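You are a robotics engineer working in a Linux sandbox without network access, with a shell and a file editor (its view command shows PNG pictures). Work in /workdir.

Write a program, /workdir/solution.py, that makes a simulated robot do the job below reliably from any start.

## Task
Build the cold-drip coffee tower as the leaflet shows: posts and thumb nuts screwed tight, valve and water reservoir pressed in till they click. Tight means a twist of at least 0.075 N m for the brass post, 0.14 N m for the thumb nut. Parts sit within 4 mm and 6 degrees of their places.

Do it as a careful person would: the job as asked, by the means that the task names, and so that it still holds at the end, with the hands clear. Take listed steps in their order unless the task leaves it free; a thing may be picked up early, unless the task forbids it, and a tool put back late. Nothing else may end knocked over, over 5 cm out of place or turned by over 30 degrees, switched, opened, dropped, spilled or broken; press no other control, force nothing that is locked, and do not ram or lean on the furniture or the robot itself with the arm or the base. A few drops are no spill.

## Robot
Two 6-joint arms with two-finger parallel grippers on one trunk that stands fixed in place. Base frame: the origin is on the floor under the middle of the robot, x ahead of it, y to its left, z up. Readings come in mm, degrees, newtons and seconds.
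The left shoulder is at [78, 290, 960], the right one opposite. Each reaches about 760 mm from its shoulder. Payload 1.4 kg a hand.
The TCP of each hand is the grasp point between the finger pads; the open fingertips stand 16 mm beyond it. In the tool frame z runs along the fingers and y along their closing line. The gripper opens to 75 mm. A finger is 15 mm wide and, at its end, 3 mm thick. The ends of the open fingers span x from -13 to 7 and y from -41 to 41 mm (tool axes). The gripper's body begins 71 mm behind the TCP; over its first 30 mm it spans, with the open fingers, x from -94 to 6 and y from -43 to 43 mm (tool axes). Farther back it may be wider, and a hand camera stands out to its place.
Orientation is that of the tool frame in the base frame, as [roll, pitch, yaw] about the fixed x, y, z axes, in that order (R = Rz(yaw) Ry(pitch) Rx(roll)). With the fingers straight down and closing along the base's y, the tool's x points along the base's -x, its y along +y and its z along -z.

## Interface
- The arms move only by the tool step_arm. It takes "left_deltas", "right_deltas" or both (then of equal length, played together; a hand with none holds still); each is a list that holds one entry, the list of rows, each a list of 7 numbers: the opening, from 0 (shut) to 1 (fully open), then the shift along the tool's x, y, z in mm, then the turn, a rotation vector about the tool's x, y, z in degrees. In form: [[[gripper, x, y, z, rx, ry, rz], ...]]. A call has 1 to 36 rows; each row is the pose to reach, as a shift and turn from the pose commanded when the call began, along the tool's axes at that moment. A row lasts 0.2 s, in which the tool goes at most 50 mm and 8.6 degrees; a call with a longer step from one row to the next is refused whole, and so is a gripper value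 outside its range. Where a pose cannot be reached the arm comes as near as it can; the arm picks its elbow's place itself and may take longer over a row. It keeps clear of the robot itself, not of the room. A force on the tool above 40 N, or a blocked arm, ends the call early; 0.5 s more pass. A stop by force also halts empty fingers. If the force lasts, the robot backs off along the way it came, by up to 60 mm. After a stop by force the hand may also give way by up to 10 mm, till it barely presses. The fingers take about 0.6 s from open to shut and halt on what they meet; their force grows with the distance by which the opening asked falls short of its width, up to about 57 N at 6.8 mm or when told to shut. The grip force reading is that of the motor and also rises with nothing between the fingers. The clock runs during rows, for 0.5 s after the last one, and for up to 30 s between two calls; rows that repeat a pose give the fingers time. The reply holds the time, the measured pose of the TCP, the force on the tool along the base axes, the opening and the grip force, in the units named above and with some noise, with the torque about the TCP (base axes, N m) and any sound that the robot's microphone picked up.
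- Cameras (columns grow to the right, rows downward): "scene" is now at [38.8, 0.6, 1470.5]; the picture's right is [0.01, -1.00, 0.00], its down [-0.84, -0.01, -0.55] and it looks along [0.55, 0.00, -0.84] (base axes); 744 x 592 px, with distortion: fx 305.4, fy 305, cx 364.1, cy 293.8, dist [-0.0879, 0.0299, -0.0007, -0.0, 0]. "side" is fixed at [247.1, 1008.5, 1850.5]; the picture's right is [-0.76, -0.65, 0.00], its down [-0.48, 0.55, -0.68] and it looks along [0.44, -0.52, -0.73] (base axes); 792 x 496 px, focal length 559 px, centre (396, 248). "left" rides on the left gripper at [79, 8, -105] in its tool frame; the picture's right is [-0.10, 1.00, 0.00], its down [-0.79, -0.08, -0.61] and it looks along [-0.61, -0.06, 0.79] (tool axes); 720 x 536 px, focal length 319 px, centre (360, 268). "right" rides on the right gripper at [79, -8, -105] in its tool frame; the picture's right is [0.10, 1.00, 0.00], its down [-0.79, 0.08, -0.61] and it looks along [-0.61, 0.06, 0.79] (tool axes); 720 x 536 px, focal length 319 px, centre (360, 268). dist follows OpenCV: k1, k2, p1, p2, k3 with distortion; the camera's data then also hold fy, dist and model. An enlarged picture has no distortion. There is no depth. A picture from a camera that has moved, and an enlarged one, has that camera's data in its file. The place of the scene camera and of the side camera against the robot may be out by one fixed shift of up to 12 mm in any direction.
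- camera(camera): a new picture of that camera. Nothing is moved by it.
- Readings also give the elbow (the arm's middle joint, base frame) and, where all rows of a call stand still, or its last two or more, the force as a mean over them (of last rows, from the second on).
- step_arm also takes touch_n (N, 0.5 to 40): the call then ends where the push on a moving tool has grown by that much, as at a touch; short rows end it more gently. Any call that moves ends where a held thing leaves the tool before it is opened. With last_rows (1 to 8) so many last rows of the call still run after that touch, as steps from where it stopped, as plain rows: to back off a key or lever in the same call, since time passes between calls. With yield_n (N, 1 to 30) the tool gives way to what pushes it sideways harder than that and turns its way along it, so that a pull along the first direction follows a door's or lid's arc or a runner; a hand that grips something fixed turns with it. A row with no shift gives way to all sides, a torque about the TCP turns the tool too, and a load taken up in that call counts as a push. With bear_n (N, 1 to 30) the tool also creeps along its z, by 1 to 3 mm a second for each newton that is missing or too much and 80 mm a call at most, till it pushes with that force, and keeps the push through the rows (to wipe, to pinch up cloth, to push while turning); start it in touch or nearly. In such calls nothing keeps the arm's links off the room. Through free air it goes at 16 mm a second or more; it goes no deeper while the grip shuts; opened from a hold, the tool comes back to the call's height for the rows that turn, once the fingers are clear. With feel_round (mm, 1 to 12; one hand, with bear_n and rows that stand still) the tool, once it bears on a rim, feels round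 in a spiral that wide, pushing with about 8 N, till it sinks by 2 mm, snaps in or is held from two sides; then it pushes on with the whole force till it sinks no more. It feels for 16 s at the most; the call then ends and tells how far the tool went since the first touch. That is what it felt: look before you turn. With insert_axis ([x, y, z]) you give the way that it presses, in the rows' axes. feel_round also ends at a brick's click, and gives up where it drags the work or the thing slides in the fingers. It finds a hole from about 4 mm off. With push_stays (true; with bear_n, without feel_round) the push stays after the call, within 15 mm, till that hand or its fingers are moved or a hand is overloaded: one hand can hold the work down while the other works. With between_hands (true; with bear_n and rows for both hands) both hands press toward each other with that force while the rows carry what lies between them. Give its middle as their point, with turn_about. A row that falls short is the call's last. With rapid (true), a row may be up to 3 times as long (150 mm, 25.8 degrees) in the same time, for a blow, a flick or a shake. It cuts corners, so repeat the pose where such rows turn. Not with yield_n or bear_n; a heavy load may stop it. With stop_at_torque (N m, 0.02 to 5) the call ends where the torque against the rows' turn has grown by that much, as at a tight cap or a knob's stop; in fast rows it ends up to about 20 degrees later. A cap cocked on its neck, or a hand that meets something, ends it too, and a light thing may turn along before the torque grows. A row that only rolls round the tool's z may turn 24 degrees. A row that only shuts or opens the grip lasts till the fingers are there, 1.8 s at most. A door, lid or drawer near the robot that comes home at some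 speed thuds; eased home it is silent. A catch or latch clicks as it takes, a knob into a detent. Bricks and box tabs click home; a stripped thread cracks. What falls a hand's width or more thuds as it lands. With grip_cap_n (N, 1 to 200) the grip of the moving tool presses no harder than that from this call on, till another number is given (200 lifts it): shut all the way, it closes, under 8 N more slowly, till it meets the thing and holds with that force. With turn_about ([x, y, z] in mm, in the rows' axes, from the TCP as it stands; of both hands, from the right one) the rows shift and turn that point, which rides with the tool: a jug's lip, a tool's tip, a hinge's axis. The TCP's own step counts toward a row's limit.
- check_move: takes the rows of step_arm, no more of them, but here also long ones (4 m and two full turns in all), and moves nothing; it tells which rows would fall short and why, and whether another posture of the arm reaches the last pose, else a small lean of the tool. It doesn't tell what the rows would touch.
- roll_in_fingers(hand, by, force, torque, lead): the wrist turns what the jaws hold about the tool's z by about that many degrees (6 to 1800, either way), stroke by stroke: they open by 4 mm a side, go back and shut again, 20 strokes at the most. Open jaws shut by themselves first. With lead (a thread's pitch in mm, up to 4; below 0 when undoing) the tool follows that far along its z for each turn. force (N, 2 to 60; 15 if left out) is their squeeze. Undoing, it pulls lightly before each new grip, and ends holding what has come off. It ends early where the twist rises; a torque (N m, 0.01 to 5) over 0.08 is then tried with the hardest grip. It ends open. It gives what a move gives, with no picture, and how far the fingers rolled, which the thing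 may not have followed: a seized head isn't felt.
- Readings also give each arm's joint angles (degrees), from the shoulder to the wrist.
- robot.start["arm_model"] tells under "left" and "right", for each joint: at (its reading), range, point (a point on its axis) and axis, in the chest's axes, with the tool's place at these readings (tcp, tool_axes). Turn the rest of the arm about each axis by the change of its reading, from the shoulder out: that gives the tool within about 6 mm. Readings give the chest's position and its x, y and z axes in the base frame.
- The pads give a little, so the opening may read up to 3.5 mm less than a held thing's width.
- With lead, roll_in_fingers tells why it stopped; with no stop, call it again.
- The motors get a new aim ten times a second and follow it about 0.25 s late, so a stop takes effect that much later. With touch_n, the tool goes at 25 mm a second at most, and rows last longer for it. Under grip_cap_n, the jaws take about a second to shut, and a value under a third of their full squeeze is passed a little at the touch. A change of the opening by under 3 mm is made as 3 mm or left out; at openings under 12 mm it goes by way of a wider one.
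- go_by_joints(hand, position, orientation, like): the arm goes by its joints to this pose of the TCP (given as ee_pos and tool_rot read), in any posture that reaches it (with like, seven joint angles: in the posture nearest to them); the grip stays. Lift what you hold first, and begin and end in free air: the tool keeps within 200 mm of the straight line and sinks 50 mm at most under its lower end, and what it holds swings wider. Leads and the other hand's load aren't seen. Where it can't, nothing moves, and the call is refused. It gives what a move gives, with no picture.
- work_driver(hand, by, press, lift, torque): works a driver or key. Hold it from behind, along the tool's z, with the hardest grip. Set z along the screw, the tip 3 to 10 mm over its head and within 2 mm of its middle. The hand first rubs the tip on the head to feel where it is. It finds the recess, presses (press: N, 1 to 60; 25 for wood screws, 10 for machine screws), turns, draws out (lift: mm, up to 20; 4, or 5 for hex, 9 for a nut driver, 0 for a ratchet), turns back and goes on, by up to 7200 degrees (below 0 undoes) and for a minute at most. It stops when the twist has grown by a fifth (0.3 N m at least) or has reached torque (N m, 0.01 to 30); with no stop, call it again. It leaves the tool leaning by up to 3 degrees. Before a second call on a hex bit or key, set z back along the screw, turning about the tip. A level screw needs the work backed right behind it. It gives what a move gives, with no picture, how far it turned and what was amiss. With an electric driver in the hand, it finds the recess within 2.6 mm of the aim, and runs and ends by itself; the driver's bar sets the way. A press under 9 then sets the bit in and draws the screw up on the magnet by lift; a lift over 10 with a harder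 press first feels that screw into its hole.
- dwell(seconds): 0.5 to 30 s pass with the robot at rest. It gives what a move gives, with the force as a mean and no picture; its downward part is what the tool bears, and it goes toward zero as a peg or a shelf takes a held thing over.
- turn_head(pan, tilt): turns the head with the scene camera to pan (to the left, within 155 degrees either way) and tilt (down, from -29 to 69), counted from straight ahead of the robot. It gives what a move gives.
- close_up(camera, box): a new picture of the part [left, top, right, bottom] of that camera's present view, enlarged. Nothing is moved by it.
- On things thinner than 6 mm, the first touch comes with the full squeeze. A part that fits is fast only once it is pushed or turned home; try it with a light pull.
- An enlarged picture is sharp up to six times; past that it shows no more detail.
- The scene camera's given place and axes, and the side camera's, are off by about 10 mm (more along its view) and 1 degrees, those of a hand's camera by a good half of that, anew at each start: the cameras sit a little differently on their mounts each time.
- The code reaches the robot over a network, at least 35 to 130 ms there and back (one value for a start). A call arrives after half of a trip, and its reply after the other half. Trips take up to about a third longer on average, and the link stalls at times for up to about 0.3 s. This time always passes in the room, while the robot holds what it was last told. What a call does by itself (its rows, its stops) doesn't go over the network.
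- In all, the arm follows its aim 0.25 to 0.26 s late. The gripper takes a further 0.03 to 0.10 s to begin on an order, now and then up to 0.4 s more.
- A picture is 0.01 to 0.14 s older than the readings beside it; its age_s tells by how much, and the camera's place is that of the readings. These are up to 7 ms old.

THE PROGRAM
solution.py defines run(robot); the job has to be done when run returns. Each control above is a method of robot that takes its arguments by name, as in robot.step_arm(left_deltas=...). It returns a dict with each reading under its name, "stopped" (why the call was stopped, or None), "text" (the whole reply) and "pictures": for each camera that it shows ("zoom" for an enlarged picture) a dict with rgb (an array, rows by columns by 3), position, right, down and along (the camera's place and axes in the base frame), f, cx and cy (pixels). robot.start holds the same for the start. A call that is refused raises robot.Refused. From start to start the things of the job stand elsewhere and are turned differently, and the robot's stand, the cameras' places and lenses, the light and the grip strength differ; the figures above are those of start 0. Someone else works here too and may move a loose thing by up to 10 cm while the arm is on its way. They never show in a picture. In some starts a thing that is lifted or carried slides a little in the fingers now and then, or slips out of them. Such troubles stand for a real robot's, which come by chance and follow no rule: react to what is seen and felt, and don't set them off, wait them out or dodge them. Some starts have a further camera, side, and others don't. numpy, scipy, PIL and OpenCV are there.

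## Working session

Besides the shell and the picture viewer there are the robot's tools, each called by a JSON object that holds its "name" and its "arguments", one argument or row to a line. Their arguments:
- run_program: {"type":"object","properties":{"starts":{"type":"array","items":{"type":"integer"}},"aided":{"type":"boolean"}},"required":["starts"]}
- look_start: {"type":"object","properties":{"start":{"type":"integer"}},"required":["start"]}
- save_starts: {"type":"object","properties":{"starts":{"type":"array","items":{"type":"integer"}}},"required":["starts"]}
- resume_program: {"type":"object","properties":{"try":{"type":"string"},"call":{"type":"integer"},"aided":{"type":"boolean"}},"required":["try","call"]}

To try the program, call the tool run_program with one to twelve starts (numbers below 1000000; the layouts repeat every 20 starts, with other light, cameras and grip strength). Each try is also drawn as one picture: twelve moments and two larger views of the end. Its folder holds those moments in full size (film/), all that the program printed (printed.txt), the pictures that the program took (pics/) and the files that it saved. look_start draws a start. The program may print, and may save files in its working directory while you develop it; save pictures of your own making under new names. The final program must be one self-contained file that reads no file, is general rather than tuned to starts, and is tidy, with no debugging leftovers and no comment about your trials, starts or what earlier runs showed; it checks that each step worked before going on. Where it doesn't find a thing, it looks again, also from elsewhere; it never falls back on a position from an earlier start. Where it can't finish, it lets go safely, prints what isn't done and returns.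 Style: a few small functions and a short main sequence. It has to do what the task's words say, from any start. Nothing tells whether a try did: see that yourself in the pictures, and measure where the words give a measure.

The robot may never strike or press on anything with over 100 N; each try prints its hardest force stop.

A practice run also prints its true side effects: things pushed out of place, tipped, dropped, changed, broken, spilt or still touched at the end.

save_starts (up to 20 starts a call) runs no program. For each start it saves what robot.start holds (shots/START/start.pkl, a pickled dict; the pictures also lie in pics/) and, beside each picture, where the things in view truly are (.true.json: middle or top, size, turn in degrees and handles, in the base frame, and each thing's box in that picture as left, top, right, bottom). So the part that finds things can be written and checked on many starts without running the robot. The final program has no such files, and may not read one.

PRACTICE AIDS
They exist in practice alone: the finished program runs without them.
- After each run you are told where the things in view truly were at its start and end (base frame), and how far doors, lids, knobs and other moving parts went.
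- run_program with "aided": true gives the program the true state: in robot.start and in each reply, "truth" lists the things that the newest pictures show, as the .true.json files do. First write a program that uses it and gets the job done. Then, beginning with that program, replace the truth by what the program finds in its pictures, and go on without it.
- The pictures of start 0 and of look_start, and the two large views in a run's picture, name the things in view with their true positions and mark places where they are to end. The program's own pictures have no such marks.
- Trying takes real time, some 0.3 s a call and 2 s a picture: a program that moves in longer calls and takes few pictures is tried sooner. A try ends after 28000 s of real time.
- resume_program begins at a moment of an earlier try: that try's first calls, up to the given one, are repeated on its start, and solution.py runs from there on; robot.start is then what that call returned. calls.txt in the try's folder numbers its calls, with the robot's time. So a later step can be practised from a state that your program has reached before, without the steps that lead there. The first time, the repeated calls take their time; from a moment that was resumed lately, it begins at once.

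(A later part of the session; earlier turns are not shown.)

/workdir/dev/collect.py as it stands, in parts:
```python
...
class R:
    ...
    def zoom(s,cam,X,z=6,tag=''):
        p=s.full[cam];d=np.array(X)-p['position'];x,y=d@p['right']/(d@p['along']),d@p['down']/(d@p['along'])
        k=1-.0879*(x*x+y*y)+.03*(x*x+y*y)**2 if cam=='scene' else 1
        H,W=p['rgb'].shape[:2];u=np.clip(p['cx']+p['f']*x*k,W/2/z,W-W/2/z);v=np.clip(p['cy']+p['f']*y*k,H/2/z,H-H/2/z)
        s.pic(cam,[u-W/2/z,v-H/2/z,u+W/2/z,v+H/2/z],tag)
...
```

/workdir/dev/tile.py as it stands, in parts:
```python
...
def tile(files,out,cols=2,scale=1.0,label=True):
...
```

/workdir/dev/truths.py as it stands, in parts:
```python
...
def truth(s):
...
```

View /workdir/pics/a.png

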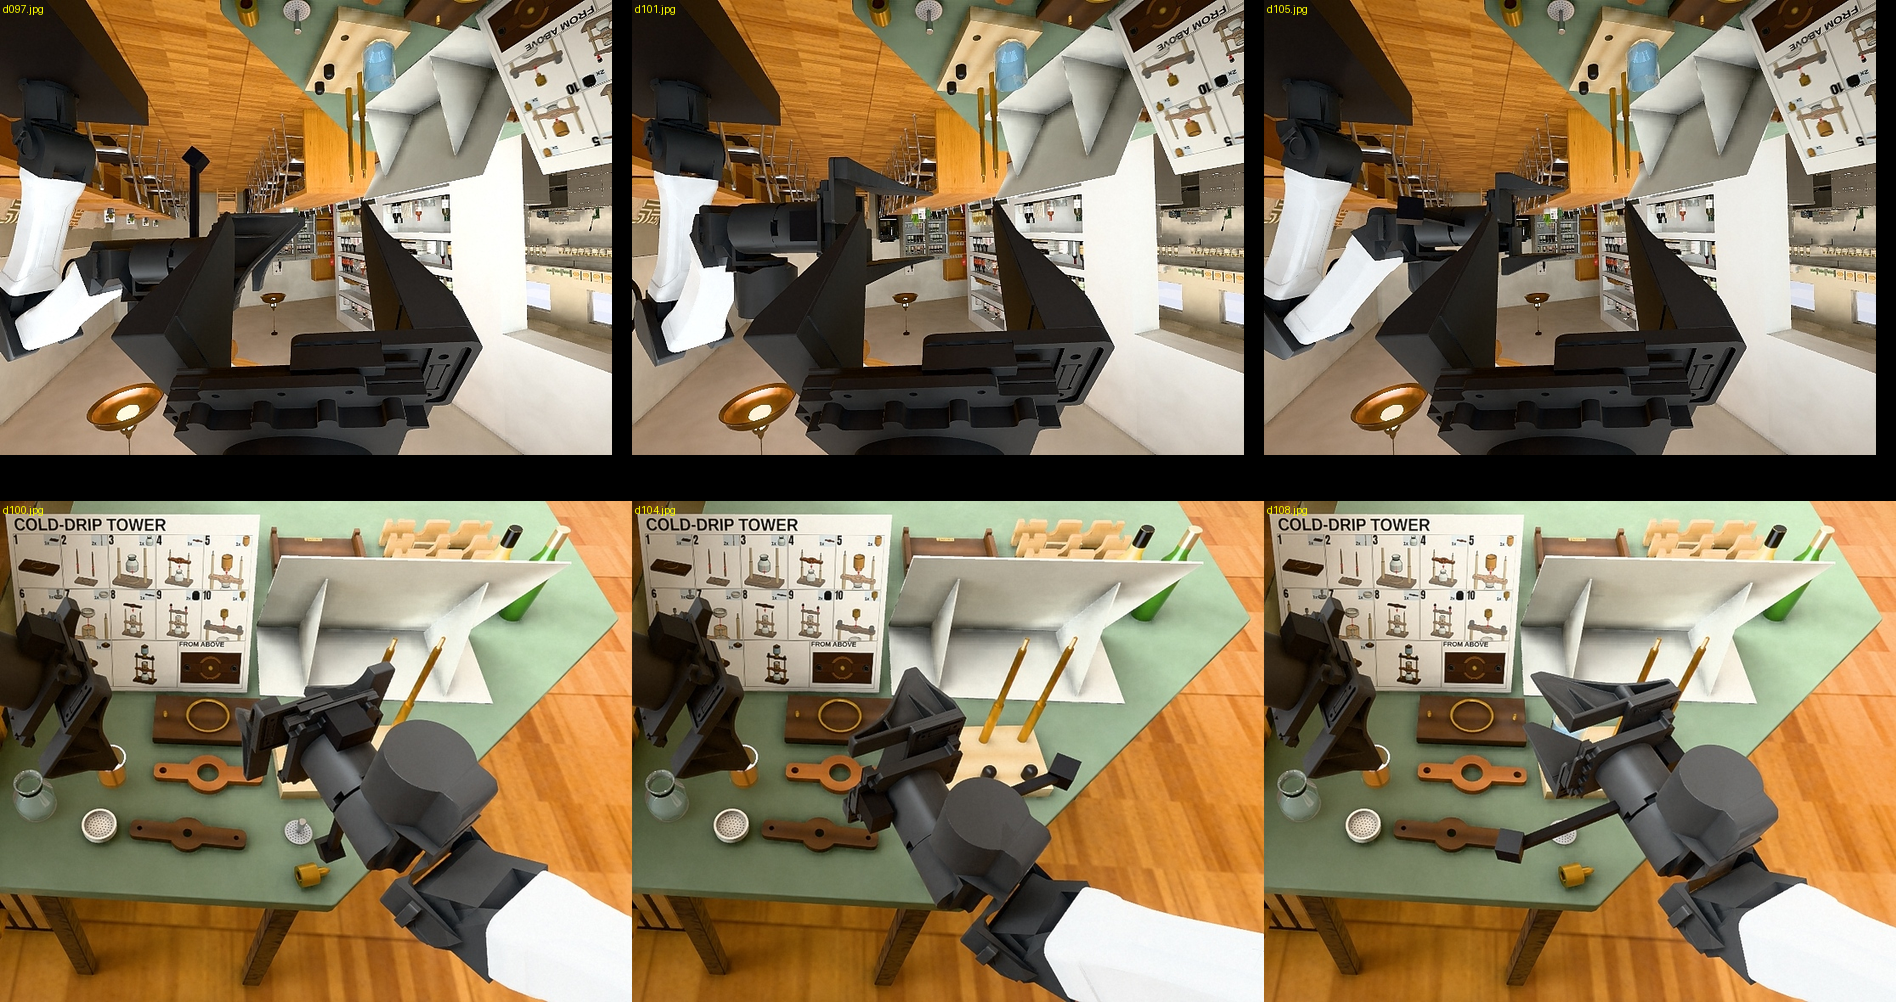

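```bash
cd /workdir; mkdir -p dev/src; cat > dev/src/10_geometry.py <<'EOF'
"""Builds the cold-drip coffee tower. Lengths are in mm, angles in degrees, forces in N.

Every part is a known solid whose edges are fitted to the pictures. The same fit tells where
the hands truly are, so each grasp and each insertion is lined up by sight and checked by sight.
"""
import itertools

import cv2
import numpy as np
from scipy.spatial.transform import Rotation

TABLE = 740.0
UP = np.array([0.0, 0.0, 1.0])


class Trouble(Exception):
    """A step did not work out."""


# ---------------------------------------------------------------- geometry

def unit(v):
    v = np.asarray(v, float)
    return v / np.maximum(np.linalg.norm(v, axis=-1, keepdims=True), 1e-12)


def length(v):
    return np.linalg.norm(v, axis=-1)


def turn(vector):
    """Rotation matrix of a rotation vector."""
    return cv2.Rodrigues(np.radians(np.asarray(vector, float)))[0]


def turn_vector(R):
    return Rotation.from_matrix(R[..., :3, :3]).as_rotvec(degrees=True)


def rot(axis, angle):
    return turn(np.eye(3)["xyz".index(axis)] * angle)


def pose(R=np.eye(3), p=(0, 0, 0)):
    T = np.eye(4)
    T[:3, :3], T[:3, 3] = R, p
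    return T


def shift(*p):
    return pose(p=np.ravel(p))


def inv(T):
    return pose(T[:3, :3].T, -T[:3, :3].T @ T[:3, 3])


def apply(T, points):
    return np.asarray(points, float) @ T[:3, :3].T + T[:3, 3]


def about(point, R):
    """The rotation R about a point."""
    return pose(R, point - R @ point)


def blend(A, B, share):
    R = turn(share * turn_vector(B[:3, :3] @ A[:3, :3].T)) @ A[:3, :3]
    return pose(R, A[:3, 3] + share * (B[:3, 3] - A[:3, 3]))


def angle_between(a, b):
    return np.degrees(np.arccos(np.clip(unit(a) @ unit(b), -1, 1)))


def swing(a, b):
    """The smallest rotation that takes direction a to direction b."""
    return turn(unit(np.cross(a, b)) * angle_between(a, b))


def bearing(v):
    return np.degrees(np.arctan2(v[1], v[0]))


def wrap(angle, period=360):
    return (angle + period / 2) % period - period / 2


# ---------------------------------------------------------------- arm kinematics

JOINT_LOW = np.array([-148, -88, 2, -88, 2, -118.0])
JOINT_HIGH = np.array([173, 118, 175, 88, 178, 118.0])
UPPER_ARM, FOREARM, WRIST_LINK = 264.0, np.array([245.0, 0, 60.0]), 74.0
WRIST_IN_TOOL = np.array([-44.0, 0, -166.3])
FLANGE = pose(rot("y", 90)) @ shift(-WRIST_IN_TOOL)
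CAMERA_IN_TOOL = np.array([79.5, 0, -104.8])


def arm_root(side):
    return np.array([60.0, 300.0 * side, 960.0])


def link_frames(side, q):
    """Frames of the six links and of the tool; side is 1 for left, -1 for right."""
    steps = [("z", -side * q[0], arm_root(side)), ("y", q[1], (20, 0, 0)),
             ("y", q[2] - 90, (0, 0, UPPER_ARM)), ("y", q[3], FOREARM),
             ("z", side * (q[4] - 90), (WRIST_LINK, 0, 0)), ("x", -side * q[5], (0, 0, 0))]
    links = [pose(rot(axis, angle), offset) for axis, angle, offset in steps] + [FLANGE]
    return list(itertools.accumulate(links, np.matmul))


def forward(side, q):
    return link_frames(side, q)[-1]


def joint_axes(side, frames):
    signed = zip(frames, (2, 1, 1, 1, 2, 0), (-side, 1, 1, 1, side, -side))
    return np.array([sign * F[:3, k] for F, k, sign in signed])


def jacobian(side, q, point=None):
    """Shift of a point on the tool (mm) and its turn (radians), per radian of each joint."""
    frames = link_frames(side, q)
    axes = joint_axes(side, frames)
    point = frames[-1][:3, 3] if point is None else point
    return np.vstack([np.cross(axes, point - np.array(frames)[:6, :3, 3]).T, axes.T])


def inverse(side, T):
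    """Joint angles for a tool pose, or None when it is out of reach."""
    wrist = apply(T, WRIST_IN_TOOL) - arm_root(side)
    L = rot("z", -bearing(wrist)) @ T[:3, :3] @ FLANGE[:3, :3].T
    pitch, yaw = np.arctan2(-L[2, 0], L[0, 0]), np.arcsin(np.clip(L[1, 0], -1, 1))
    r = length(wrist[:2]) - 20 - WRIST_LINK * np.cos(pitch)
    z = wrist[2] + WRIST_LINK * np.sin(pitch)
    a, b, d = UPPER_ARM, length(FOREARM), np.hypot(r, z)
    if not a - b < d < a + b:
        return None
    shoulder = np.arctan2(r, z) - np.arccos((a * a + d * d - b * b) / (2 * a * d))
    elbow = np.arccos((d * d - a * a - b * b) / (2 * a * b)) + np.arctan2(FOREARM[2], FOREARM[0])
    q = [0, shoulder, elbow, pitch - shoulder - elbow, side * yaw, side * np.arctan2(L[1, 2], L[1, 1])]
    return np.degrees(q) + [-side * bearing(wrist), 0, 0, 90, 90, 0]


def joint_margin(q):
    """How far a posture is from the joint limits and from the stretched arm."""
    return -99.0 if q is None else min((q - JOINT_LOW).min(), (JOINT_HIGH - q).min(), (q[2] - 22) / 2)


def tool_pose(p, heading, dip, roll=0):
    """The tool at p, pointing toward a heading and dip degrees below the horizontal."""
    return pose(rot("z", heading) @ rot("y", 90 + dip) @ rot("z", roll), p)


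EOF
cat > dev/src/20_solids.py <<'EOF'
# ---------------------------------------------------------------- solids

class Solid:
    """A flat figure (an outline, then its holes) swept into space, with a signed distance map."""

    def __init__(self, loops, at):
        self.loops, self.at = [np.array(loop, float) for loop in loops], at
        low, high = self.loops[0].min(0), self.loops[0].max(0)
        self.cell = max(0.2, (high - low).max() / 600)
        self.corner = low - 12
        mask = np.zeros(np.ceil((high + 12 - self.corner) / self.cell).astype(int)[::-1], np.uint8)
        for k, loop in enumerate(self.loops):
            cv2.fillPoly(mask, [np.round((loop - self.corner) / self.cell).astype(np.int32)], int(k == 0))
        outside, inside = (cv2.distanceTransform(m, cv2.DIST_L2, 5) for m in (1 - mask, mask))
        self.field = (outside - np.maximum(inside - 1, 0)) * self.cell

    def flat_distance(self, a, b):
        u, v = (a - self.corner[0]) / self.cell, (b - self.corner[1]) / self.cell
        cu, cv = np.clip(u, 0, self.field.shape[1] - 1), np.clip(v, 0, self.field.shape[0] - 1)
        near = self.field[(cv + 0.5).astype(int), (cu + 0.5).astype(int)]
        return near + np.hypot(u - cu, v - cv) * self.cell


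def along(a, b, step):
    """Evenly spread points between a and b, with the line's direction at each."""
    n = int(length(np.subtract(b, a)) / step + 0.6)
    points = a + np.outer((np.arange(n) + 0.5) / max(n, 1), np.subtract(b, a))
    return np.hstack([points, np.tile(unit(np.subtract(b, a)), (n, 1))])


def corners(loop):
    """Each vertex of a loop with the one after it, and whether the loop bends sharply there."""
    for before, here, after in zip(np.roll(loop, 1, 0), loop, np.roll(loop, -1, 0)):
        yield here, after, angle_between(here - before, after - here) > 32


class Lathe(Solid):
    """A solid of revolution about z; the profile (radius, height) runs anticlockwise."""

    def __init__(self, profile, at=np.eye(4)):
        super().__init__([profile], at)
        (_, z0), (r, z1) = self.loops[0].min(0), self.loops[0].max(0)
        self.box = np.array([[-r, -r, z0], [r, r, z1]])

    def distance(self, P):
        return self.flat_distance(np.hypot(P[..., 0], P[..., 1]), P[..., 2])

    def edges(self, eye, step):
        """Rows of point and tangent on the rims, and on the outline as seen from the eye."""
        rows = []
        for (r, z), (r2, z2), sharp in corners(self.loops[0]):
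            if sharp and r > 1:
                a = np.linspace(0, 2 * np.pi, max(10, int(6.3 * r / step)), endpoint=False)
                rows.append(np.c_[r * np.cos(a), r * np.sin(a), z + 0 * a, -np.sin(a), np.cos(a), 0 * a])
            if z2 != z and max(r, r2) > 1:
                cosine = (r + (r2 - r) / (z2 - z) * (eye[2] - z)) / max(length(eye[:2]), 1e-6)
                for sign in (-1, 1) if abs(cosine) < 1 else ():
                    a = np.arctan2(eye[1], eye[0]) + sign * np.arccos(cosine)
                    ray = np.array([np.cos(a), np.sin(a), 0])
                    rows.append(along(r * ray + z * UP, r2 * ray + z2 * UP, step * 0.7))
        return np.vstack(rows)


class Slab(Solid):
    """A flat figure in x and y, extruded from z0 to z1."""

    def __init__(self, loops, z0, z1, at=np.eye(4)):
        super().__init__(loops, at)
        self.box = np.array([[*self.loops[0].min(0), z0], [*self.loops[0].max(0), z1]])

    def distance(self, P):
        a = self.flat_distance(P[..., 0], P[..., 1])
        b = np.maximum(self.box[0, 2] - P[..., 2], P[..., 2] - self.box[1, 2])
        return np.minimum(np.maximum(a, b), 0) + np.hypot(np.maximum(a, 0), np.maximum(b, 0))

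    def edges(self, eye, step):
        rows, (z0, z1) = [], self.box[:, 2]
        for loop in self.loops:
            closed = np.vstack([loop, loop[:1]])
            run = np.r_[0, np.cumsum(length(np.diff(closed, axis=0)))]
            n = max(12, int(run[-1] / step))
            s = (np.arange(n) + 0.5) * run[-1] / n
            x, y = (np.interp(s, run, closed[:, k]) for k in (0, 1))
            tangent = unit(np.diff(closed, axis=0))[np.searchsorted(run, s) - 1]
            rows += [np.c_[x, y, z + 0 * s, tangent, 0 * s] for z in (z0, z1)]
            rows += [along(np.r_[p, z0], np.r_[p, z1], step) for p, _, sharp in corners(loop) if sharp]
        return np.vstack(rows)


def arc(x, y, r, a0=0, a1=352.5):
    a = np.radians(np.linspace(a0, a1, int(abs(a1 - a0) / 7.5) + 2))
    return np.c_[x + r * np.cos(a), y + r * np.sin(a)]


def rectangle(x0, x1, y0, y1):
    return [(x0, y0), (x1, y0), (x1, y1), (x0, y1)]


class Body:
    """A rigid thing made of solids. T is its pose in its parent, or in the room if it has none."""

    def __init__(self, name, solids=(), T=None, parent=None):
        self.name, self.solids, self.T, self.parent = name, list(solids), T, parent

    @property
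    def world(self):
        return self.T if self.parent is None else self.parent.world @ self.T

    @property
    def middle(self):
        solid = self.solids[0]
        return apply(self.world @ solid.at, solid.box.mean(0))

    def chain(self):
        return [self] + (self.parent.chain() if self.parent else [])

    def attach(self, parent):
        self.T, self.parent = self.world if parent is None else inv(parent.world) @ self.world, parent

    def distance(self, points):
        world = self.world
        return np.min([s.distance(apply(inv(world @ s.at), points)) for s in self.solids], axis=0)

    def edges(self, eye, step):
        rows = []
        for solid in self.solids:
            T = self.world @ solid.at
            local = solid.edges(apply(inv(T), eye), step)
            rows.append(np.hstack([apply(T, local[:, :3]), local[:, 3:] @ T[:3, :3].T]))
        return np.vstack(rows)

    def hides(self, points, eye, margin):
        """Which of the points lie behind this body, grown by a margin, as seen from the eye."""
        hidden = np.zeros(len(points), bool)
        for solid in self.solids:
            back = inv(self.world @ solid.at)
            P = apply(back, points)
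            ray = apply(back, eye) - P
            D = unit(ray) + 1e-9
            ends = (solid.box[:, None] + np.array([-1, 1])[:, None, None] * max(margin, 0) - P) / D
            t0, t1 = np.maximum(ends.min(0).max(1), 0), np.minimum(ends.max(0).min(1), length(ray) - 45)
            hit = np.flatnonzero((t1 > t0) & ~hidden)
            if len(hit):
                t = t0[hit, None] + (t1 - t0)[hit, None] * np.linspace(0.02, 0.99, 40) ** 1.3
                hidden[hit] = solid.distance(P[hit, None] + t[..., None] * D[hit, None]).min(1) < margin
        return hidden


EOF
cat > dev/src/25_parts.py <<'EOF'
# ---------------------------------------------------------------- the parts

POST_SPAN = 75.0
BASE_TOP, BLOCK_TOP = 21.0, 34.0


def shelf(half_width, disc, hole, eye):
    a, r = np.degrees(np.arcsin(half_width / disc)), 9
    half = np.vstack([arc(90 - r, r - half_width, r, -90, 0), arc(90 - r, half_width - r, r, 0, 90),
                      arc(0, 0, disc, a, 180 - a)])
    holes = [arc(0, 0, hole), arc(POST_SPAN, 0, eye), arc(-POST_SPAN, 0, eye)]
    return [Slab([np.vstack([half, -half])] + holes, 0, 12)]


STUD = [(0, 0), (3, 0), (3, 10), (0, 10)]
SHAPES = {
    "base": [Slab([rectangle(-95, 95, -50, 50)], 0, BASE_TOP),
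             Lathe(rectangle(34, 37.5, 0, 4), shift(0, 0, BASE_TOP)),
             Lathe(STUD, shift(POST_SPAN, 0, BASE_TOP)), Lathe(STUD, shift(-POST_SPAN, 0, BASE_TOP))],
    "block": [Slab([rectangle(-110, 110, -65, 65), arc(-70, 25, 9.5), arc(-74, -40, 8)], 0, BLOCK_TOP)],
    "wide shelf": shelf(16, 36, 19, 7),
    "narrow shelf": shelf(15, 28, 8, 4),
    "post": [Lathe([(0, 0), (8, 0), (8, 88), (6, 88), (6, 204), (3, 204), (3, 224), (0, 224)])],
    "flask": [Lathe([(0, 0), (32, 0), (32, 35), (19, 58), (19, 66), (22, 75), (19.5, 75), (16.5, 66), (0, 66)])],
    "chamber": [Lathe([(0, 0), (18, 0), (18, 14), (26, 14), (26, 66), (23, 66), (23, 17), (0, 17)])],
    "filter": [Lathe([(0, 0), (21.5, 0), (21.5, 3), (2.5, 3), (2.5, 24), (5.5, 24), (5.5, 38), (0, 38)])],
    "spreader": [Lathe([(0, 0), (21.5, 0), (21.5, 6), (27, 6), (27, 19), (23.5, 19), (23.5, 8), (0, 8)])],
    "nut": [Lathe([(0, 0), (11, 0), (11, 20), (7.5, 24), (0, 24)])],
    "valve": [Lathe([(0, 0), (3, 0), (7, 9), (7, 22), (16, 22), (16, 48), (9.5, 48), (9.5, 34), (0, 34)])],
    "reservoir": [Lathe([(0, 0), (8.5, 0), (8.5, 24), (29, 38), (29, 85), (26, 85), (26, 40), (0, 30)])],
    "cover": [Lathe([(0, 0), (24.5, 0), (24.5, 6), (30, 6), (30, 12), (8, 12), (8, 27), (6.5, 29), (0, 29)])],
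}


EOF
cat > dev/src/30_vision.py <<'EOF'
# ---------------------------------------------------------------- fitting edges to pictures

def given_pose(picture):
    R = np.array([picture["right"], picture["down"], picture["along"]], float).T
    return pose(Rotation.from_matrix(R).as_matrix(), picture["position"])


def lookup(image, u, v):
    return cv2.remap(image, np.float32(u), np.float32(v), cv2.INTER_LINEAR, borderMode=cv2.BORDER_REPLICATE)


class View:
    """A picture without distortion, and the camera (a Body) that took it."""

    def __init__(self, picture, camera):
        self.camera, self.f = camera, picture["f"]
        self.centre = np.array([picture["cx"], picture["cy"]]) - 0.5
        self.rgb = np.ascontiguousarray(picture["rgb"], np.uint8)
        self.size = np.array(self.rgb.shape[1::-1])
        lab = cv2.cvtColor(np.float32(self.rgb) / 255, cv2.COLOR_RGB2Lab)
        self.lab = cv2.GaussianBlur(lab, (0, 0), 0.8)
        self.grain = max(np.median(length(np.gradient(self.lab[::4], axis=1))), 0.25)
        self.levels = {}

    def project(self, points):
        P = apply(inv(self.camera.world), points)
        return self.centre + self.f * P[..., :2] / np.maximum(P[..., 2:], 1.0)

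    def scale(self, point):
        """Pixels per mm at a point."""
        return self.f / np.maximum(apply(inv(self.camera.world), point)[..., 2], 20.0)

    def shows(self, points, border=5):
        pixels = self.project(points)
        return ((pixels > border) & (pixels < self.size - border - 1)).all(-1)

    def directions(self, level):
        """Edge direction at each pixel of the reduced picture, as a doubled angle of length 0 to 1."""
        if level not in self.levels:
            lab = cv2.resize(self.lab, None, fx=1 / level, fy=1 / level, interpolation=cv2.INTER_AREA)
            gy, gx = np.gradient(cv2.GaussianBlur(lab, (0, 0), 0.6), axis=(0, 1))
            total = (gx * gx + gy * gy).sum(2) + (1.2 + 1.5 * self.grain) ** 2
            self.levels[level] = np.dstack([(gx * gx - gy * gy).sum(2) / total, (2 * gx * gy).sum(2) / total])
        return self.levels[level]


class Outline:
    """The edges of a body that a view should show, and where the picture has edges near them."""

    def __init__(self, view, body, others):
        self.view, self.body = view, body
        eye = view.camera.world[:3, 3]
        extent = length(np.ptp(body.solids[0].box, axis=0))
        rows = body.edges(eye, max(3.5 / view.scale(body.middle), 1.0 + extent / 110))
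        rows = rows[view.shows(rows[:, :3])]
        rows = rows[~body.hides(rows[:, :3], eye, -0.25)]
        for other in others:
            if other is not body and len(rows):
                rows = rows[~other.hides(rows[:, :3], eye, 0.4 if other.name in SHAPES else 1.5)]
        self.local = apply(inv(body.world), rows[:, :3])
        self.pixels = view.project(rows[:, :3])
        self.scale = view.scale(rows[:, :3])
        tangent = unit(view.project(rows[:, :3] + 0.1 * rows[:, 3:]) - self.pixels)
        self.normal = tangent[:, ::-1] * [1, -1]

    def __len__(self):
        return len(self.local)

    def votes(self, reach):
        """How well the edges match for each shift of up to reach pixels, and the grid's step."""
        level = int(np.clip(reach / 12, 1, 4))
        field, n = self.view.directions(level), int(reach / level) + 1
        at = np.round((self.pixels + 0.5) / level - 0.5).astype(int)
        low, high = at.min(0), at.max(0)
        template = np.zeros((*(high - low + 1)[::-1], 2), np.float32)
        nx, ny = self.normal.T
        np.add.at(template, tuple((at - low).T[::-1]), np.c_[nx * nx - ny * ny, 2 * nx * ny] / len(at))
        padded = cv2.copyMakeBorder(field, n, n + 1, n, n + 1, cv2.BORDER_CONSTANT)
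        window = padded[low[1]:high[1] + 2 * n + 1, low[0]:high[0] + 2 * n + 1]
        return cv2.matchTemplate(window, template, cv2.TM_CCORR), level

    def match_whole(self, reach):
        """Aims every edge at the best common shift."""
        score, level = self.votes(max(reach * np.median(self.scale), 4))
        n = len(score) // 2
        offsets = np.stack(np.meshgrid(*[np.arange(-n, n + 1)] * 2), -1)
        best = np.unravel_index(np.argmax(score * (1 - 0.2 * (length(offsets) / n) ** 2)), score.shape)
        self.offsets = (self.normal @ (offsets[best] * level))[:, None]
        self.strength = np.full_like(self.offsets, np.clip(score[best] * 2 - 0.3, 0.01, 1) * min(1, 60 / len(self)))

    def match_each(self, reach):
        """Finds the three strongest picture edges across each edge point."""
        n = int(np.clip(reach * np.median(self.scale), 3, 24)) + 2
        across, strip = np.arange(-n, n + 1), 0
        for slide in (-2, -1, 0, 1, 2):
            at = self.pixels + slide * self.normal[:, ::-1] * [1, -1]
            strip += lookup(self.view.lab, *(at[:, k, None] + self.normal[:, k, None] * across for k in (0, 1))) / 5
        slope = length(np.gradient(strip, axis=1))
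        left, mid, right = slope[:, :-2], slope[:, 1:-1], slope[:, 2:]
        peak = np.where((mid >= left) & (mid > right), mid, 0)
        place = across[1:-1] + 0.5 * (right - left) / np.maximum(2 * mid - left - right, 1e-6)
        best = np.argsort(-peak, axis=1)[:, :3]
        peak = np.take_along_axis(peak, best, 1)
        self.offsets = np.clip(np.take_along_axis(place, best, 1), -n, n)
        self.strength = peak ** 3 / (peak ** 3 + (0.9 + 1.5 * self.view.grain) ** 3)

    def errors(self, slack):
        """World points, their distances (pixels) from the likeliest edges, and the trust in each."""
        points = apply(self.body.world, self.local)
        moved = ((self.view.project(points) - self.pixels) * self.normal).sum(1)
        error = moved[:, None] - self.offsets
        trust = self.strength / (1 + (error / np.hypot(slack * self.scale, 0.7)[:, None]) ** 2) ** 2
        pick = np.arange(len(self)), trust.argmax(1)
        return points, error[pick], trust[pick]

    def gradient(self, points):
        """Change of each error for a shift of its world point."""
        C = self.view.camera.world
        P = apply(inv(C), points)
        depth = np.maximum(P[:, 2:], 1.0)
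        inward = -(self.normal * P[:, :2]).sum(1, keepdims=True) / depth
        return np.hstack([self.normal, inward]) * self.view.f / depth @ C[:3, :3].T


class Unknown:
    """A body's pose as an unknown: it may shift (mm) and turn (degrees) by about spread, in its parent's axes."""

    def __init__(self, body, spread, pivot=None):
        self.body, self.start, self.spread = body, body.T.copy(), np.array(spread, float)
        self.pivot = body.T[:3, 3].copy() if pivot is None else np.array(pivot, float)
        self.value = np.zeros(6)

    def step(self, change):
        self.value += change
        move = self.value * self.spread
        self.body.T = shift(move[:3]) @ about(self.pivot, turn(move[3:])) @ self.start

    def jacobian(self, outline, points, gradient):
        sign = (self.body in outline.body.chain()) - (self.body in outline.view.camera.chain())
        if not sign:
            return np.zeros((len(points), 6))
        F = self.body.parent.world if self.body.parent else np.eye(4)
        lever = points - apply(F, self.pivot + self.value[:3] * self.spread[:3])
        return sign * self.spread * np.hstack([gradient @ F[:3, :3], np.radians(np.cross(lever, gradient)) @ F[:3, :3]])


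def solve(outlines, unknowns, slacks):
    """Robust Gauss-Newton steps, one for each slack (mm), that move the unknowns onto the matched edges."""
    for slack in slacks:
        H = np.eye(6 * len(unknowns))
        b = np.concatenate([u.value for u in unknowns])
        for outline in outlines:
            points, error, trust = outline.errors(slack)
            gradient = outline.gradient(points)
            J = np.hstack([u.jacobian(outline, points, gradient) for u in unknowns])
            weighted = J.T * trust / ((0.5 + 0.5 * slack) ** 2 * outline.scale ** 2 + 1.0)
            H += weighted @ J
            b = b + weighted @ error
        for unknown, change in zip(unknowns, np.linalg.solve(H, -b).reshape(-1, 6)):
            unknown.step(change)


def fit(views, bodies, unknowns, others, reach=6.0):
    """Fits the unknown poses to the views; returns, for each body, its edge points seen and the share matched."""
    while True:
        outlines = [o for o in (Outline(v, b, others) for v in views for b in bodies) if len(o) >= 10]
        for outline in outlines:
            (outline.match_whole if reach > 2.5 else outline.match_each)(reach)
        solve(outlines, unknowns, np.geomspace(reach, reach / 4, 6))
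        if reach <= 1.2:
            break
        reach = max(reach / 2.5, 2.5 if reach > 2.5 else 1.2)
    trust = {b: np.concatenate([[]] + [o.errors(0.9)[2] for o in outlines if o.body is b]) for b in bodies}
    return {b: (len(t), t.mean() if len(t) else 0.0) for b, t in trust.items()}


EOF
cat > dev/build.sh <<'EOF'
#!/bin/bash
cat /workdir/dev/src/*.py > /workdir/dev/tower.py
EOF
chmod +x dev/build.sh; dev/build.sh
cat > dev/dv.py <<'EOF'
"""offline helpers"""
import pickle,sys,cv2,numpy as np
sys.path.insert(0,'/workdir/dev')
from tower import *
np.set_printoptions(precision=2,suppress=True,linewidth=170)
NAME={'drip tower base':'base','wide-holed shelf':'wide shelf','narrow-holed shelf':'narrow shelf','coffee flask':'flask','amber brewing chamber':'chamber','steel filter':'filter','drip spreader':'spreader','reservoir cover':'cover','brass post':'post','thumb nut':'nut','drip valve':'valve','water reservoir':'reservoir','parts block':'block'}
def load(run):
    D=pickle.load(open(f'/workdir/runs/{run}/data.pkl','rb'))
    for d in D: d['path']=f'/workdir/runs/{run}/'+d['file']
    return D,pickle.load(open(f'/workdir/runs/{run}/truth.pkl','rb'))
def pic(d): return dict(d['pic'],rgb=cv2.imread(d['path'])[...,::-1])
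def true_body(t):
    n=NAME[t['name']]
    R=rot('z',t['yaw'])@rot('y',t['tilt'])
    return Body(n,SHAPES[n],pose(R,t['centre'])@shift(0,0,-t['size'][2]/2))
def overlay(view,bodies,others,k=2,crop=None,size=None):
    im=cv2.resize(view.rgb[...,::-1],None,fx=k,fy=k,interpolation=cv2.INTER_CUBIC)
    px=[]
    for b in bodies:
        o=Outline(view,b,others)
        if len(o)<3: continue
        o.match_each(1.2);t=o.errors(.9)[2]
        if crop is b: px=o.pixels
        for p,w in zip(o.pixels,t):
            c=tuple(int(x) for x in np.round(((p+.5)*k-.5)*8))
            cv2.circle(im,c,8,(0,255,0) if w>.4 else (255,0,255),-1,cv2.LINE_AA,3)
    if len(px):
        lo,hi=px.min(0),px.max(0);c=(lo+hi)/2*k;r=(hi-lo).max()*k/2+12*k
        im=cv2.getRectSubPix(im,(int(2*r),int(2*r)),tuple(c))
    if size: im=cv2.resize(im,(size,int(size*im.shape[0]/im.shape[1])),interpolation=cv2.INTER_AREA)
    return im
def mosaic(ims,cols,out):
    h=max(i.shape[0] for i in ims);w=max(i.shape[1] for i in ims)
    W=np.zeros((h*((len(ims)+cols-1)//cols),w*cols,3),np.uint8)
    for k,i in enumerate(ims): W[k//cols*h:k//cols*h+i.shape[0],k%cols*w:k%cols*w+i.shape[1]]=i
    cv2.imwrite('/workdir/pics/'+out,W)
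EOF
cat > dev/t1.py <<'EOF'
from dv import *
import time
D,tr=load('006_start13')
B=[true_body(t) for t in tr if t['name'] in NAME]
B.append(true_body(dict(name='parts block',centre=[569,-290,757],yaw=-89,tilt=0,size=[0,0,34])))
for b in B:
    if b.name=='valve': b.T=about(b.middle,rot('z',180))@b.T
cam=Body('cam',T=given_pose(D[1]['pic']))
V=[View(pic(d),cam) for d in D[1:15]]
t=time.time()
r=fit(V,B,[Unknown(cam,[10,10,10,1,1,1])],B,25)
U=[Unknown(cam,[10,10,10,1,1,1])]+[Unknown(b,[.5,.5,.3,.1,.1,.5] if b.name!='valve' else [3,3,.3,.1,.1,20]) for b in B]
r=fit(V,B,U,B,2.5)
print(time.time()-t,{b.name:(n,round(s,2)) for b,(n,s) in r.items()})
E=inv(given_pose(D[1]['pic']))@cam.T;print(E[:3,3],turn_vector(E))
ims=[overlay(V[i],[B[i]],B,4 if i>2 and i!=8 else 2,B[i],500) for i in (0,1,2,3,4,5,6,7,8,9,12,13)]
mosaic(ims,4,'a.png')
EOF
cd dev; python3 t1.py
```

```text
4.310314655303955 {'base': (2266, np.float64(0.71)), 'wide shelf': (1981, np.float64(0.65)), 'narrow shelf': (1264, np.float64(0.87)), 'flask': (1140, np.float64(0.6)), 'chamber': (2209, np.float64(0.69)), 'filter': (1008, np.float64(0.69)), 'spreader': (1700, np.float64(0.87)), 'cover': (1140, np.float64(0.74)), 'post': (824, np.float64(0.63)), 'nut': (439, np.float64(0.58)), 'valve': (448, np.float64(0.82)), 'reservoir': (1756, np.float64(0.71)), 'block': (1726, np.float64(0.42))}
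[  1.43 -13.22 -23.94] [-0.29 -1.21  0.4 ]
```

View /workdir/pics/a.png

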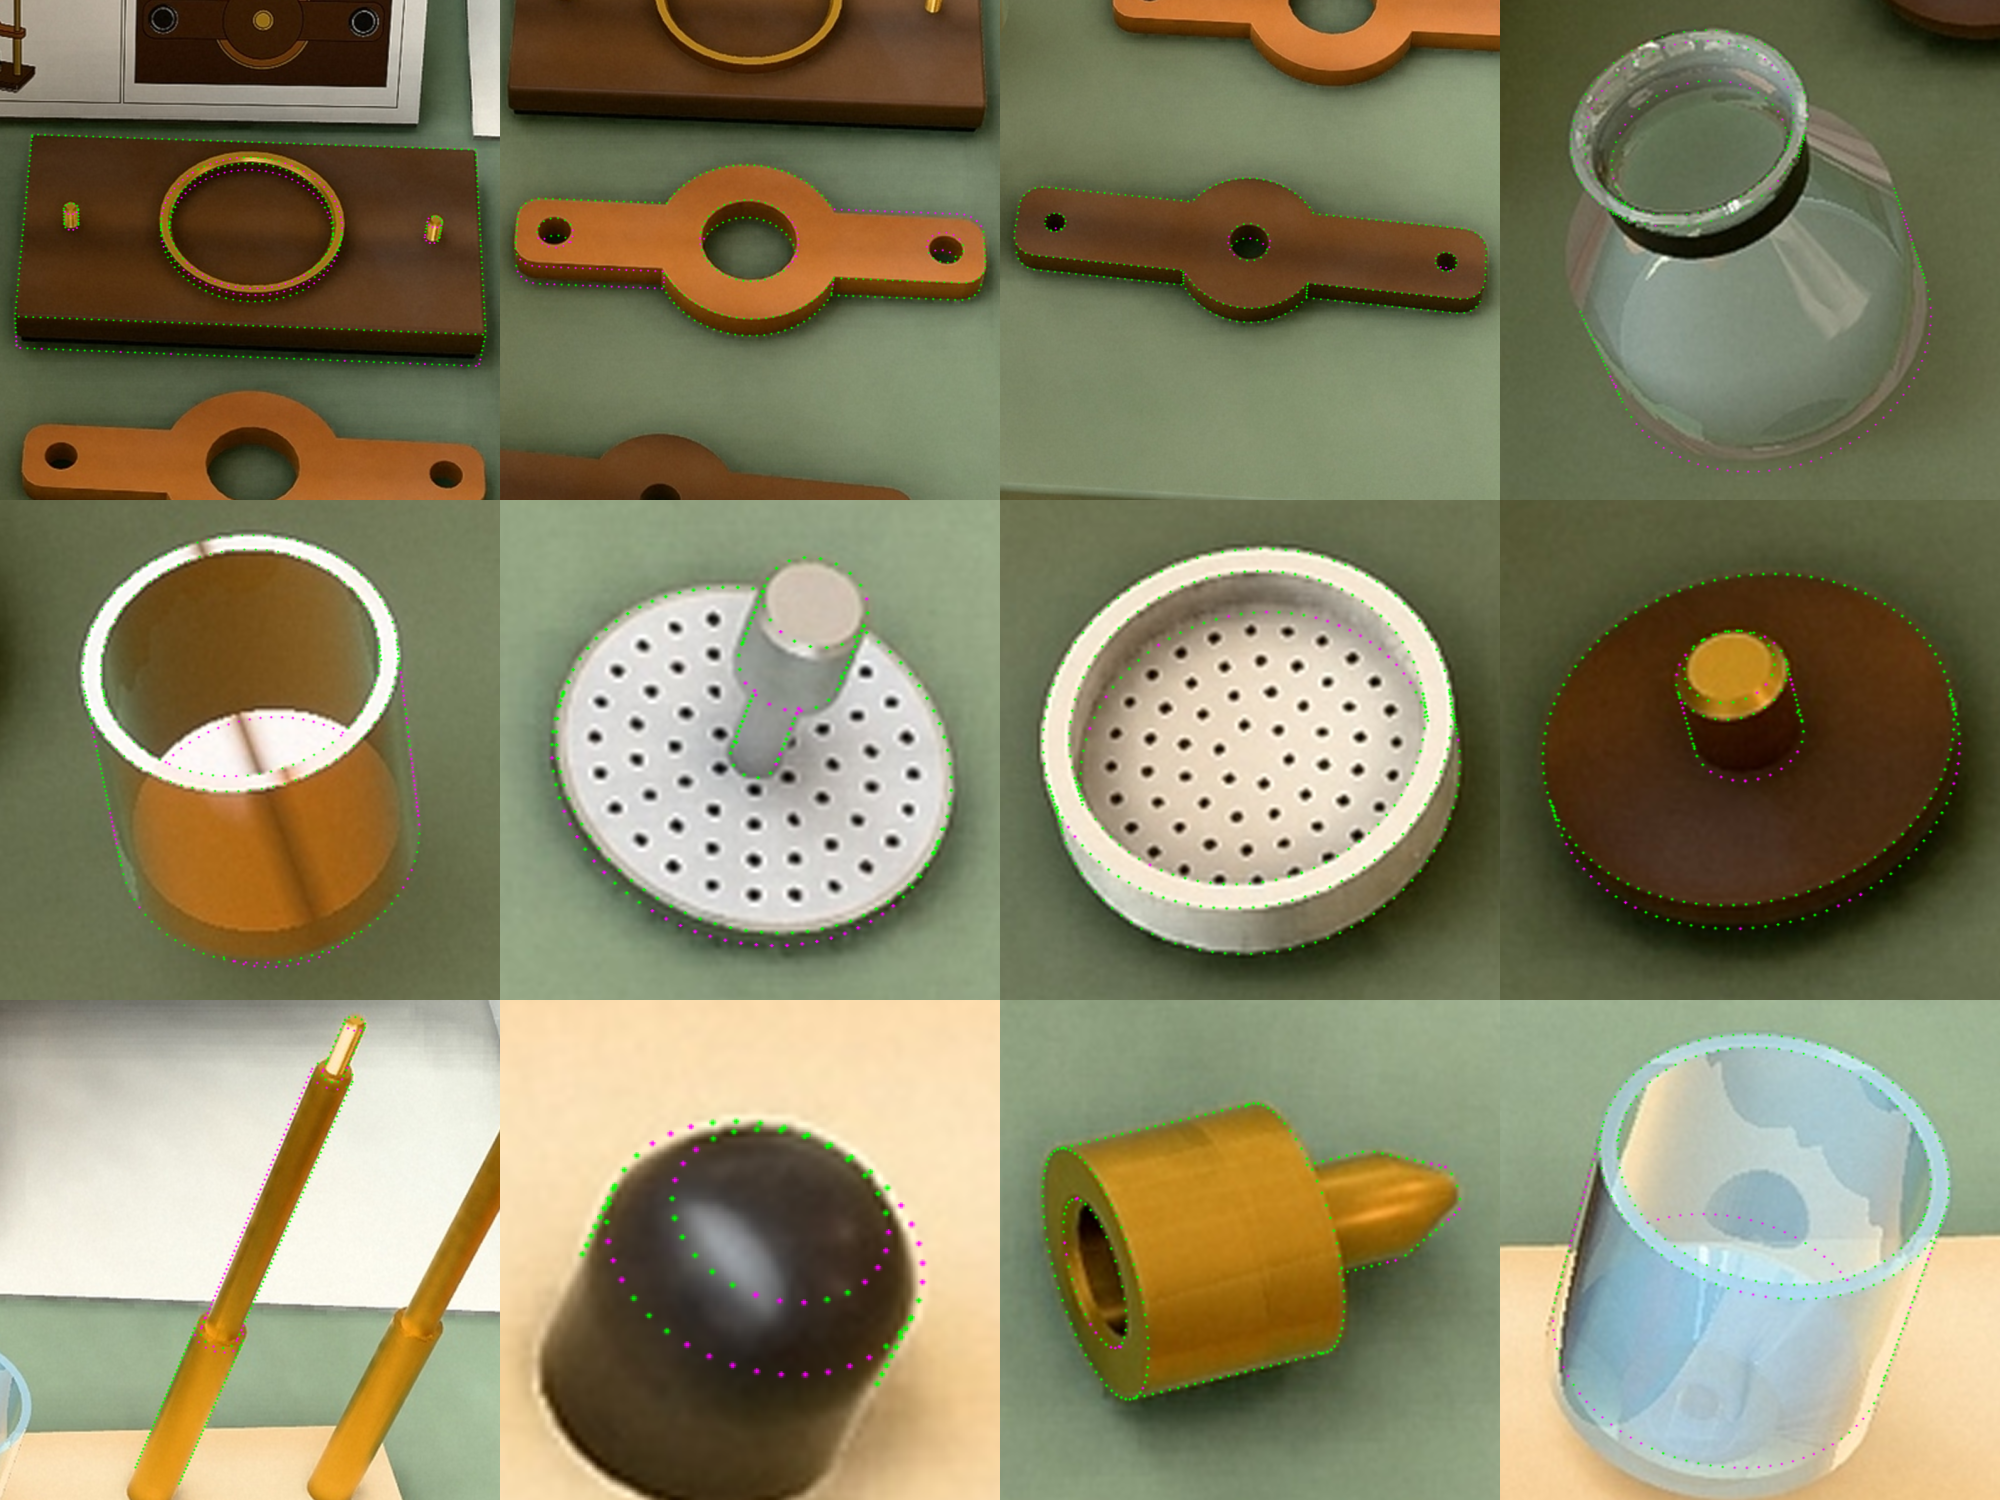

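```bash
cd /workdir; python3 - <<'EOF'
import re
p='dev/src/20_solids.py';s=open(p).read()
s=s.replace('''def arc(x, y, r''','''class Hull:
    """A convex solid that only hides things and takes up room."""

    def __init__(self, points):
        self.at, self.planes = np.eye(4), np.unique(ConvexHull(points).equations.round(5), axis=0)
        self.box = np.array([np.min(points, 0), np.max(points, 0)], float)

    def distance(self, P):
        return (P @ self.planes[:, :3].T + self.planes[:, 3]).max(-1)


def cuboid(x0, x1, y0, y1, z0, z1):
    return list(itertools.product((x0, x1), (y0, y1), (z0, z1)))


def arc(x, y, r''')
open(p,'w').write(s)
p='dev/src/10_geometry.py';s=open(p).read()
s=s.replace('from scipy.spatial.transform','from scipy.spatial import ConvexHull\nfrom scipy.spatial.transform');open(p,'w').write(s)
p='dev/src/25_parts.py';s=open(p).read()
s=s.replace('21.0, 34.0','21.0, 24.0').replace('shelf(16, 36','shelf(15, 36').replace('-50, 50)], 0, BASE_TOP','-50, 50)], 3, BASE_TOP').replace('arc(-70, 25, 9.5), arc(-74, -40, 8)','arc(-70, 25, 9), arc(-75, -40, 8)')
s+='''# Cross sections of a finger: z, then its least and greatest x, and its thickness.
FINGER = [(16, -1, 7, 3), (0, -17, 7, 7), (-25, -34, 6, 13), (-50, -58, 5, 24), (-71, -85, 4, 28)]


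def gripper_solids(gap):
    solids = [Hull(cuboid(-94, 6, -gap / 2 - 28, gap / 2 + 28, -82, -66)), Hull(cuboid(-94, 6, -46, 46, -104, -71)),
              Hull(cuboid(-76, -12, -32, 32, -200, -100)), Hull(cuboid(-145, -70, -36, 36, -225, -130)),
              Hull(cuboid(-12, 60, -14, 14, -112, -98))]
    for side, sections in itertools.product((-1, 1), zip(FINGER, FINGER[1:])):
        solids.append(Hull([p for z, x0, x1, t in sections for p in cuboid(x0, x1, side * gap / 2, side * (gap / 2 + t), z, z)]))
    return solids


'''
open(p,'w').write(s)
EOF
dev/build.sh
cat >> dev/dv.py <<'EOF'
SIDE={'left':1,'right':-1}
def readT(r,h): return pose(Rotation.from_euler('xyz',r[h+'_tool_rot'],degrees=True).as_matrix(),r[h+'_ee_pos'])
BLOCKS={'006_start13':([569,-290,757],-89),'006_start1':([496,-222,757],-96),'006_start10':([539,-398,757],-92)}
def world(run):
    D,tr=load(run)
    B=[true_body(t) for t in tr if t['name'] in NAME and t['name']!='parts block']
    B.append(true_body(dict(name='parts block',centre=BLOCKS[run][0],yaw=BLOCKS[run][1],tilt=0,size=[0,0,34])))
    cam=Body('cam',T=given_pose(D[1]['pic']))
    V=[View(pic(d),cam) for d in D if d['tag'] in NAME]
    fit(V,B,[Unknown(cam,[10,10,10,1,1,1])],B,25)
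    for b in B:
        if abs(b.T[2,2])<.5:
            best=None;T0=b.T.copy();m=b.middle
            for a in range(0,360,15):
                b.T=about(m,rot('z',a))@T0
                s=np.mean([o.votes(5)[0].max() for o in (Outline(v,b,[]) for v in V) if len(o)>30])
                if best is None or s>best[0]: best=(s,b.T.copy(),a)
            b.T=best[1]
    U=[Unknown(cam,[10,10,10,1,1,1])]+[Unknown(b,[.5,.5,.3,.1,.1,.5] if b.T[2,2]>.5 else [1,1,.3,.1,.1,20],b.middle) for b in B]
    fit(V,B,U,B,4)
    return D,B,cam,V
EOF
cat > dev/t2.py <<'EOF'
from dv import *
import time
run=sys.argv[1]
D,B,cam,V=world(run)
E=inv(given_pose(D[1]['pic']))@cam.T;print('scene',E[:3,3],turn_vector(E))
out=[];ims=[]
for i,d in enumerate(D):
    if d['tag']!='cal': continue
    h=d['cam'];T0=readT(d['read'],h)
    hand=Body('hand',gripper_solids(75),T0.copy());c=Body('c',T=inv(T0)@given_pose(d['pic']),parent=hand)
    v=View(pic(d),c);t=time.time()
    r=fit([v],B,[Unknown(hand,[10,10,10,3,3,3])],B+[hand],45)
    n=sum(a for a,b in r.values());s=sum(a*b for a,b in r.values())/n
    E=inv(T0)@hand.T
    if len(sys.argv)>2 and i%2: print(i,h[0],n,'%.2f %.1fs'%(s,time.time()-t),E[:3,3],turn_vector(E),inverse(SIDE[h],T0).round())
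    out.append(dict(i=i,h=h,T0=T0,C=c.world,n=n,s=s,mount=c.T))
    if i in (28,40,70,80): ims.append(overlay(v,B,B+[hand],1.4))
pickle.dump((out,[(b.name,b.T) for b in B],cam.T),open(f'/workdir/dev/cal_{run}.pkl','wb'))
if len(sys.argv)>2: mosaic(ims,2,'a.png')
print(np.array([o['s'] for o in out]))
EOF
cd dev; export OMP_NUM_THREADS=1 OPENBLAS_NUM_THREADS=1; (python3 t2.py 006_start1; python3 t2.py 006_start10) > /tmp/o1 & python3 t2.py 006_start13 v; wait; cat /tmp/o1
```

```text
scene [  3.39 -15.37 -23.97] [-0.43 -1.34  0.41]
27 l 1692 0.64 0.4s [ 24.88  17.05 -10.57] [4.93 3.6  1.19] [ 36.  23.  77.  60.  79. -30.]
29 l 2130 0.68 0.4s [16.28 32.33  4.58] [-1.4   5.1   5.58] [ 63.  26.  94.  30. 125.  44.]
31 l 2246 0.67 0.4s [ 8.95 27.65 -0.75] [-2.57  4.71  4.78] [ 54.  29.  78.  57. 118.  58.]
33 l 1630 0.68 0.4s [ 11.14  26.66 -11.78] [-0.71  5.51  0.58] [36. 39. 54. 54. 72. 34.]
35 l 1899 0.64 0.4s [16.76 29.39 -5.12] [-0.64  5.87  2.61] [43.  1. 97. 39. 95. 31.]
37 l 1944 0.68 0.4s [ 7.29 24.37 -7.71] [-2.51  5.06  2.82] [39. 24. 82. 55. 97. 56.]
39 l 2260 0.69 0.4s [23.13 28.83  1.26] [0.59 5.78 4.4 ] [ 48.  12. 122.   1. 113.  20.]
41 l 1819 0.67 0.4s [19.21 24.89 -6.73] [2.34 5.77 2.1 ] [32. 42. 57. 56. 91.  4.]
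43 l 1678 0.61 0.4s [ 26.8   18.93 -11.01] [5.1  3.55 0.97] [ 38.  38.  58.  69.  81. -32.]
45 l 2181 0.64 0.4s [11.16 33.57  3.36] [-2.86  4.42  4.89] [ 48.  20. 114.  -8. 115.  60.]
47 l 1528 0.71 0.3s [28.3  16.71  1.2 ] [3.97 4.95 3.46] [ 34.  27.  99.   6. 101. -15.]
49 l 2085 0.68 0.4s [10.95 28.12  4.2 ] [-2.14  4.68  5.69] [ 62.  35.  64.  71. 130.  56.]
51 l 1350 0.64 0.3s [24.25 21.34 -6.81] [2.95 5.63 1.87] [35. 38. 44. 68. 88. -4.]
53 l 1818 0.66 0.4s [20.18 23.15 -8.95] [2.61 5.63 2.17] [39. 34. 69. 58. 90.  0.]
55 l 1730 0.69 0.4s [25.44 25.51 -1.44] [1.48 5.96 3.59] [ 45.  20. 101.  13. 101.  10.]
57 l 1590 0.67 0.4s [ 13.65  24.6  -10.55] [0.47 6.   2.52] [40. 35. 56. 78. 94. 23.]
67 r 1593 0.62 0.3s [-2.31 -5.88 -5.41] [-0.09 -0.34 -1.79] [ 38.   8. 134. -17. 117. -21.]
69 r 1309 0.64 0.3s [ 1.02 -5.69 -3.67] [-0.33 -0.29 -2.12] [  5.  10. 120.   1.  55.  31.]
73 r 2424 0.67 0.4s [-0.06 -7.25 -3.21] [-0.42 -0.33 -1.48] [ 43.  35.  67.  65. 107.  54.]
75 r 2198 0.67 0.4s [ 0.23 -7.   -3.84] [-0.43 -0.22 -1.39] [ 51.  27.  70.  72. 119.  69.]
79 r 1507 0.64 0.3s [-0.56 -6.28 -3.97] [ 0.21 -0.18 -1.66] [ 38.   0. 118.  27.  94. -11.]
81 r 2021 0.66 0.4s [-0.24 -4.56 -3.92] [-0.34 -0.32 -1.73] [ 41.  53.  45.  69. 115.  27.]
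85 r 1475 0.65 0.3s [-0.34 -6.75 -3.11] [ 0.08 -0.28 -1.65] [37. 22. 77. 64. 89. -1.]
87 r 1530 0.66 0.3s [-1.64 -7.53 -2.1 ] [ 0.13 -0.24 -1.55] [38. 58. 32. 74. 93.  9.]
91 r 1847 0.67 0.4s [ 1.21 -5.09 -4.07] [-0.25 -0.27 -1.91] [45. 18. 70. 68. 92. 57.]
93 r 1394 0.65 0.3s [-0.78 -7.5  -2.88] [ 0.14 -0.38 -1.69] [38. 40. 46. 80. 84.  6.]
[0.64 0.58 0.68 0.59 0.67 0.68 0.59 0.64 0.69 0.68 0.69 0.64 0.67 0.67 0.61 0.64 0.68 0.71 0.58 0.68 0.64 0.67 0.66 0.65 0.69 0.67 0.65 0.62 0.61 0.64 0.68 0.65 0.67
 0.64 0.67 0.64 0.59 0.64 0.66 0.66 0.64 0.61 0.65 0.65 0.66 0.67 0.63 0.67 0.64 0.65 0.63 0.62]
scene [ -2.53  -5.1  -15.13] [0.65 0.11 0.6 ]
[0.58 0.5  0.58 0.56 0.53 0.56 0.54 0.52 0.53 0.59 0.58 0.61 0.52 0.59 0.55 0.53 0.58 0.55 0.62 0.53 0.53 0.58 0.56 0.54 0.54 0.54 0.54 0.55 0.58 0.57 0.54 0.62 0.6
 0.59 0.54 0.56 0.62 0.56 0.56 0.56 0.56 0.62 0.53 0.53 0.55 0.53 0.55 0.56 0.58 0.6  0.55 0.52]
scene [ 8.1   0.47 -4.88] [-0.36 -0.18 -0.51]
[0.62 0.57 0.63 0.6  0.65 0.62 0.59 0.59 0.69 0.68 0.63 0.6  0.6  0.63 0.6  0.59 0.57 0.57 0.63 0.61 0.64 0.59 0.61 0.64 0.63 0.62 0.54 0.51 0.53 0.55 0.57 0.54 0.54
 0.51 0.55 0.54 0.5  0.54 0.58 0.53 0.54 0.59 0.51 0.53 0.53 0.56 0.54 0.56 0.56 0.51 0.51 0.54]
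```

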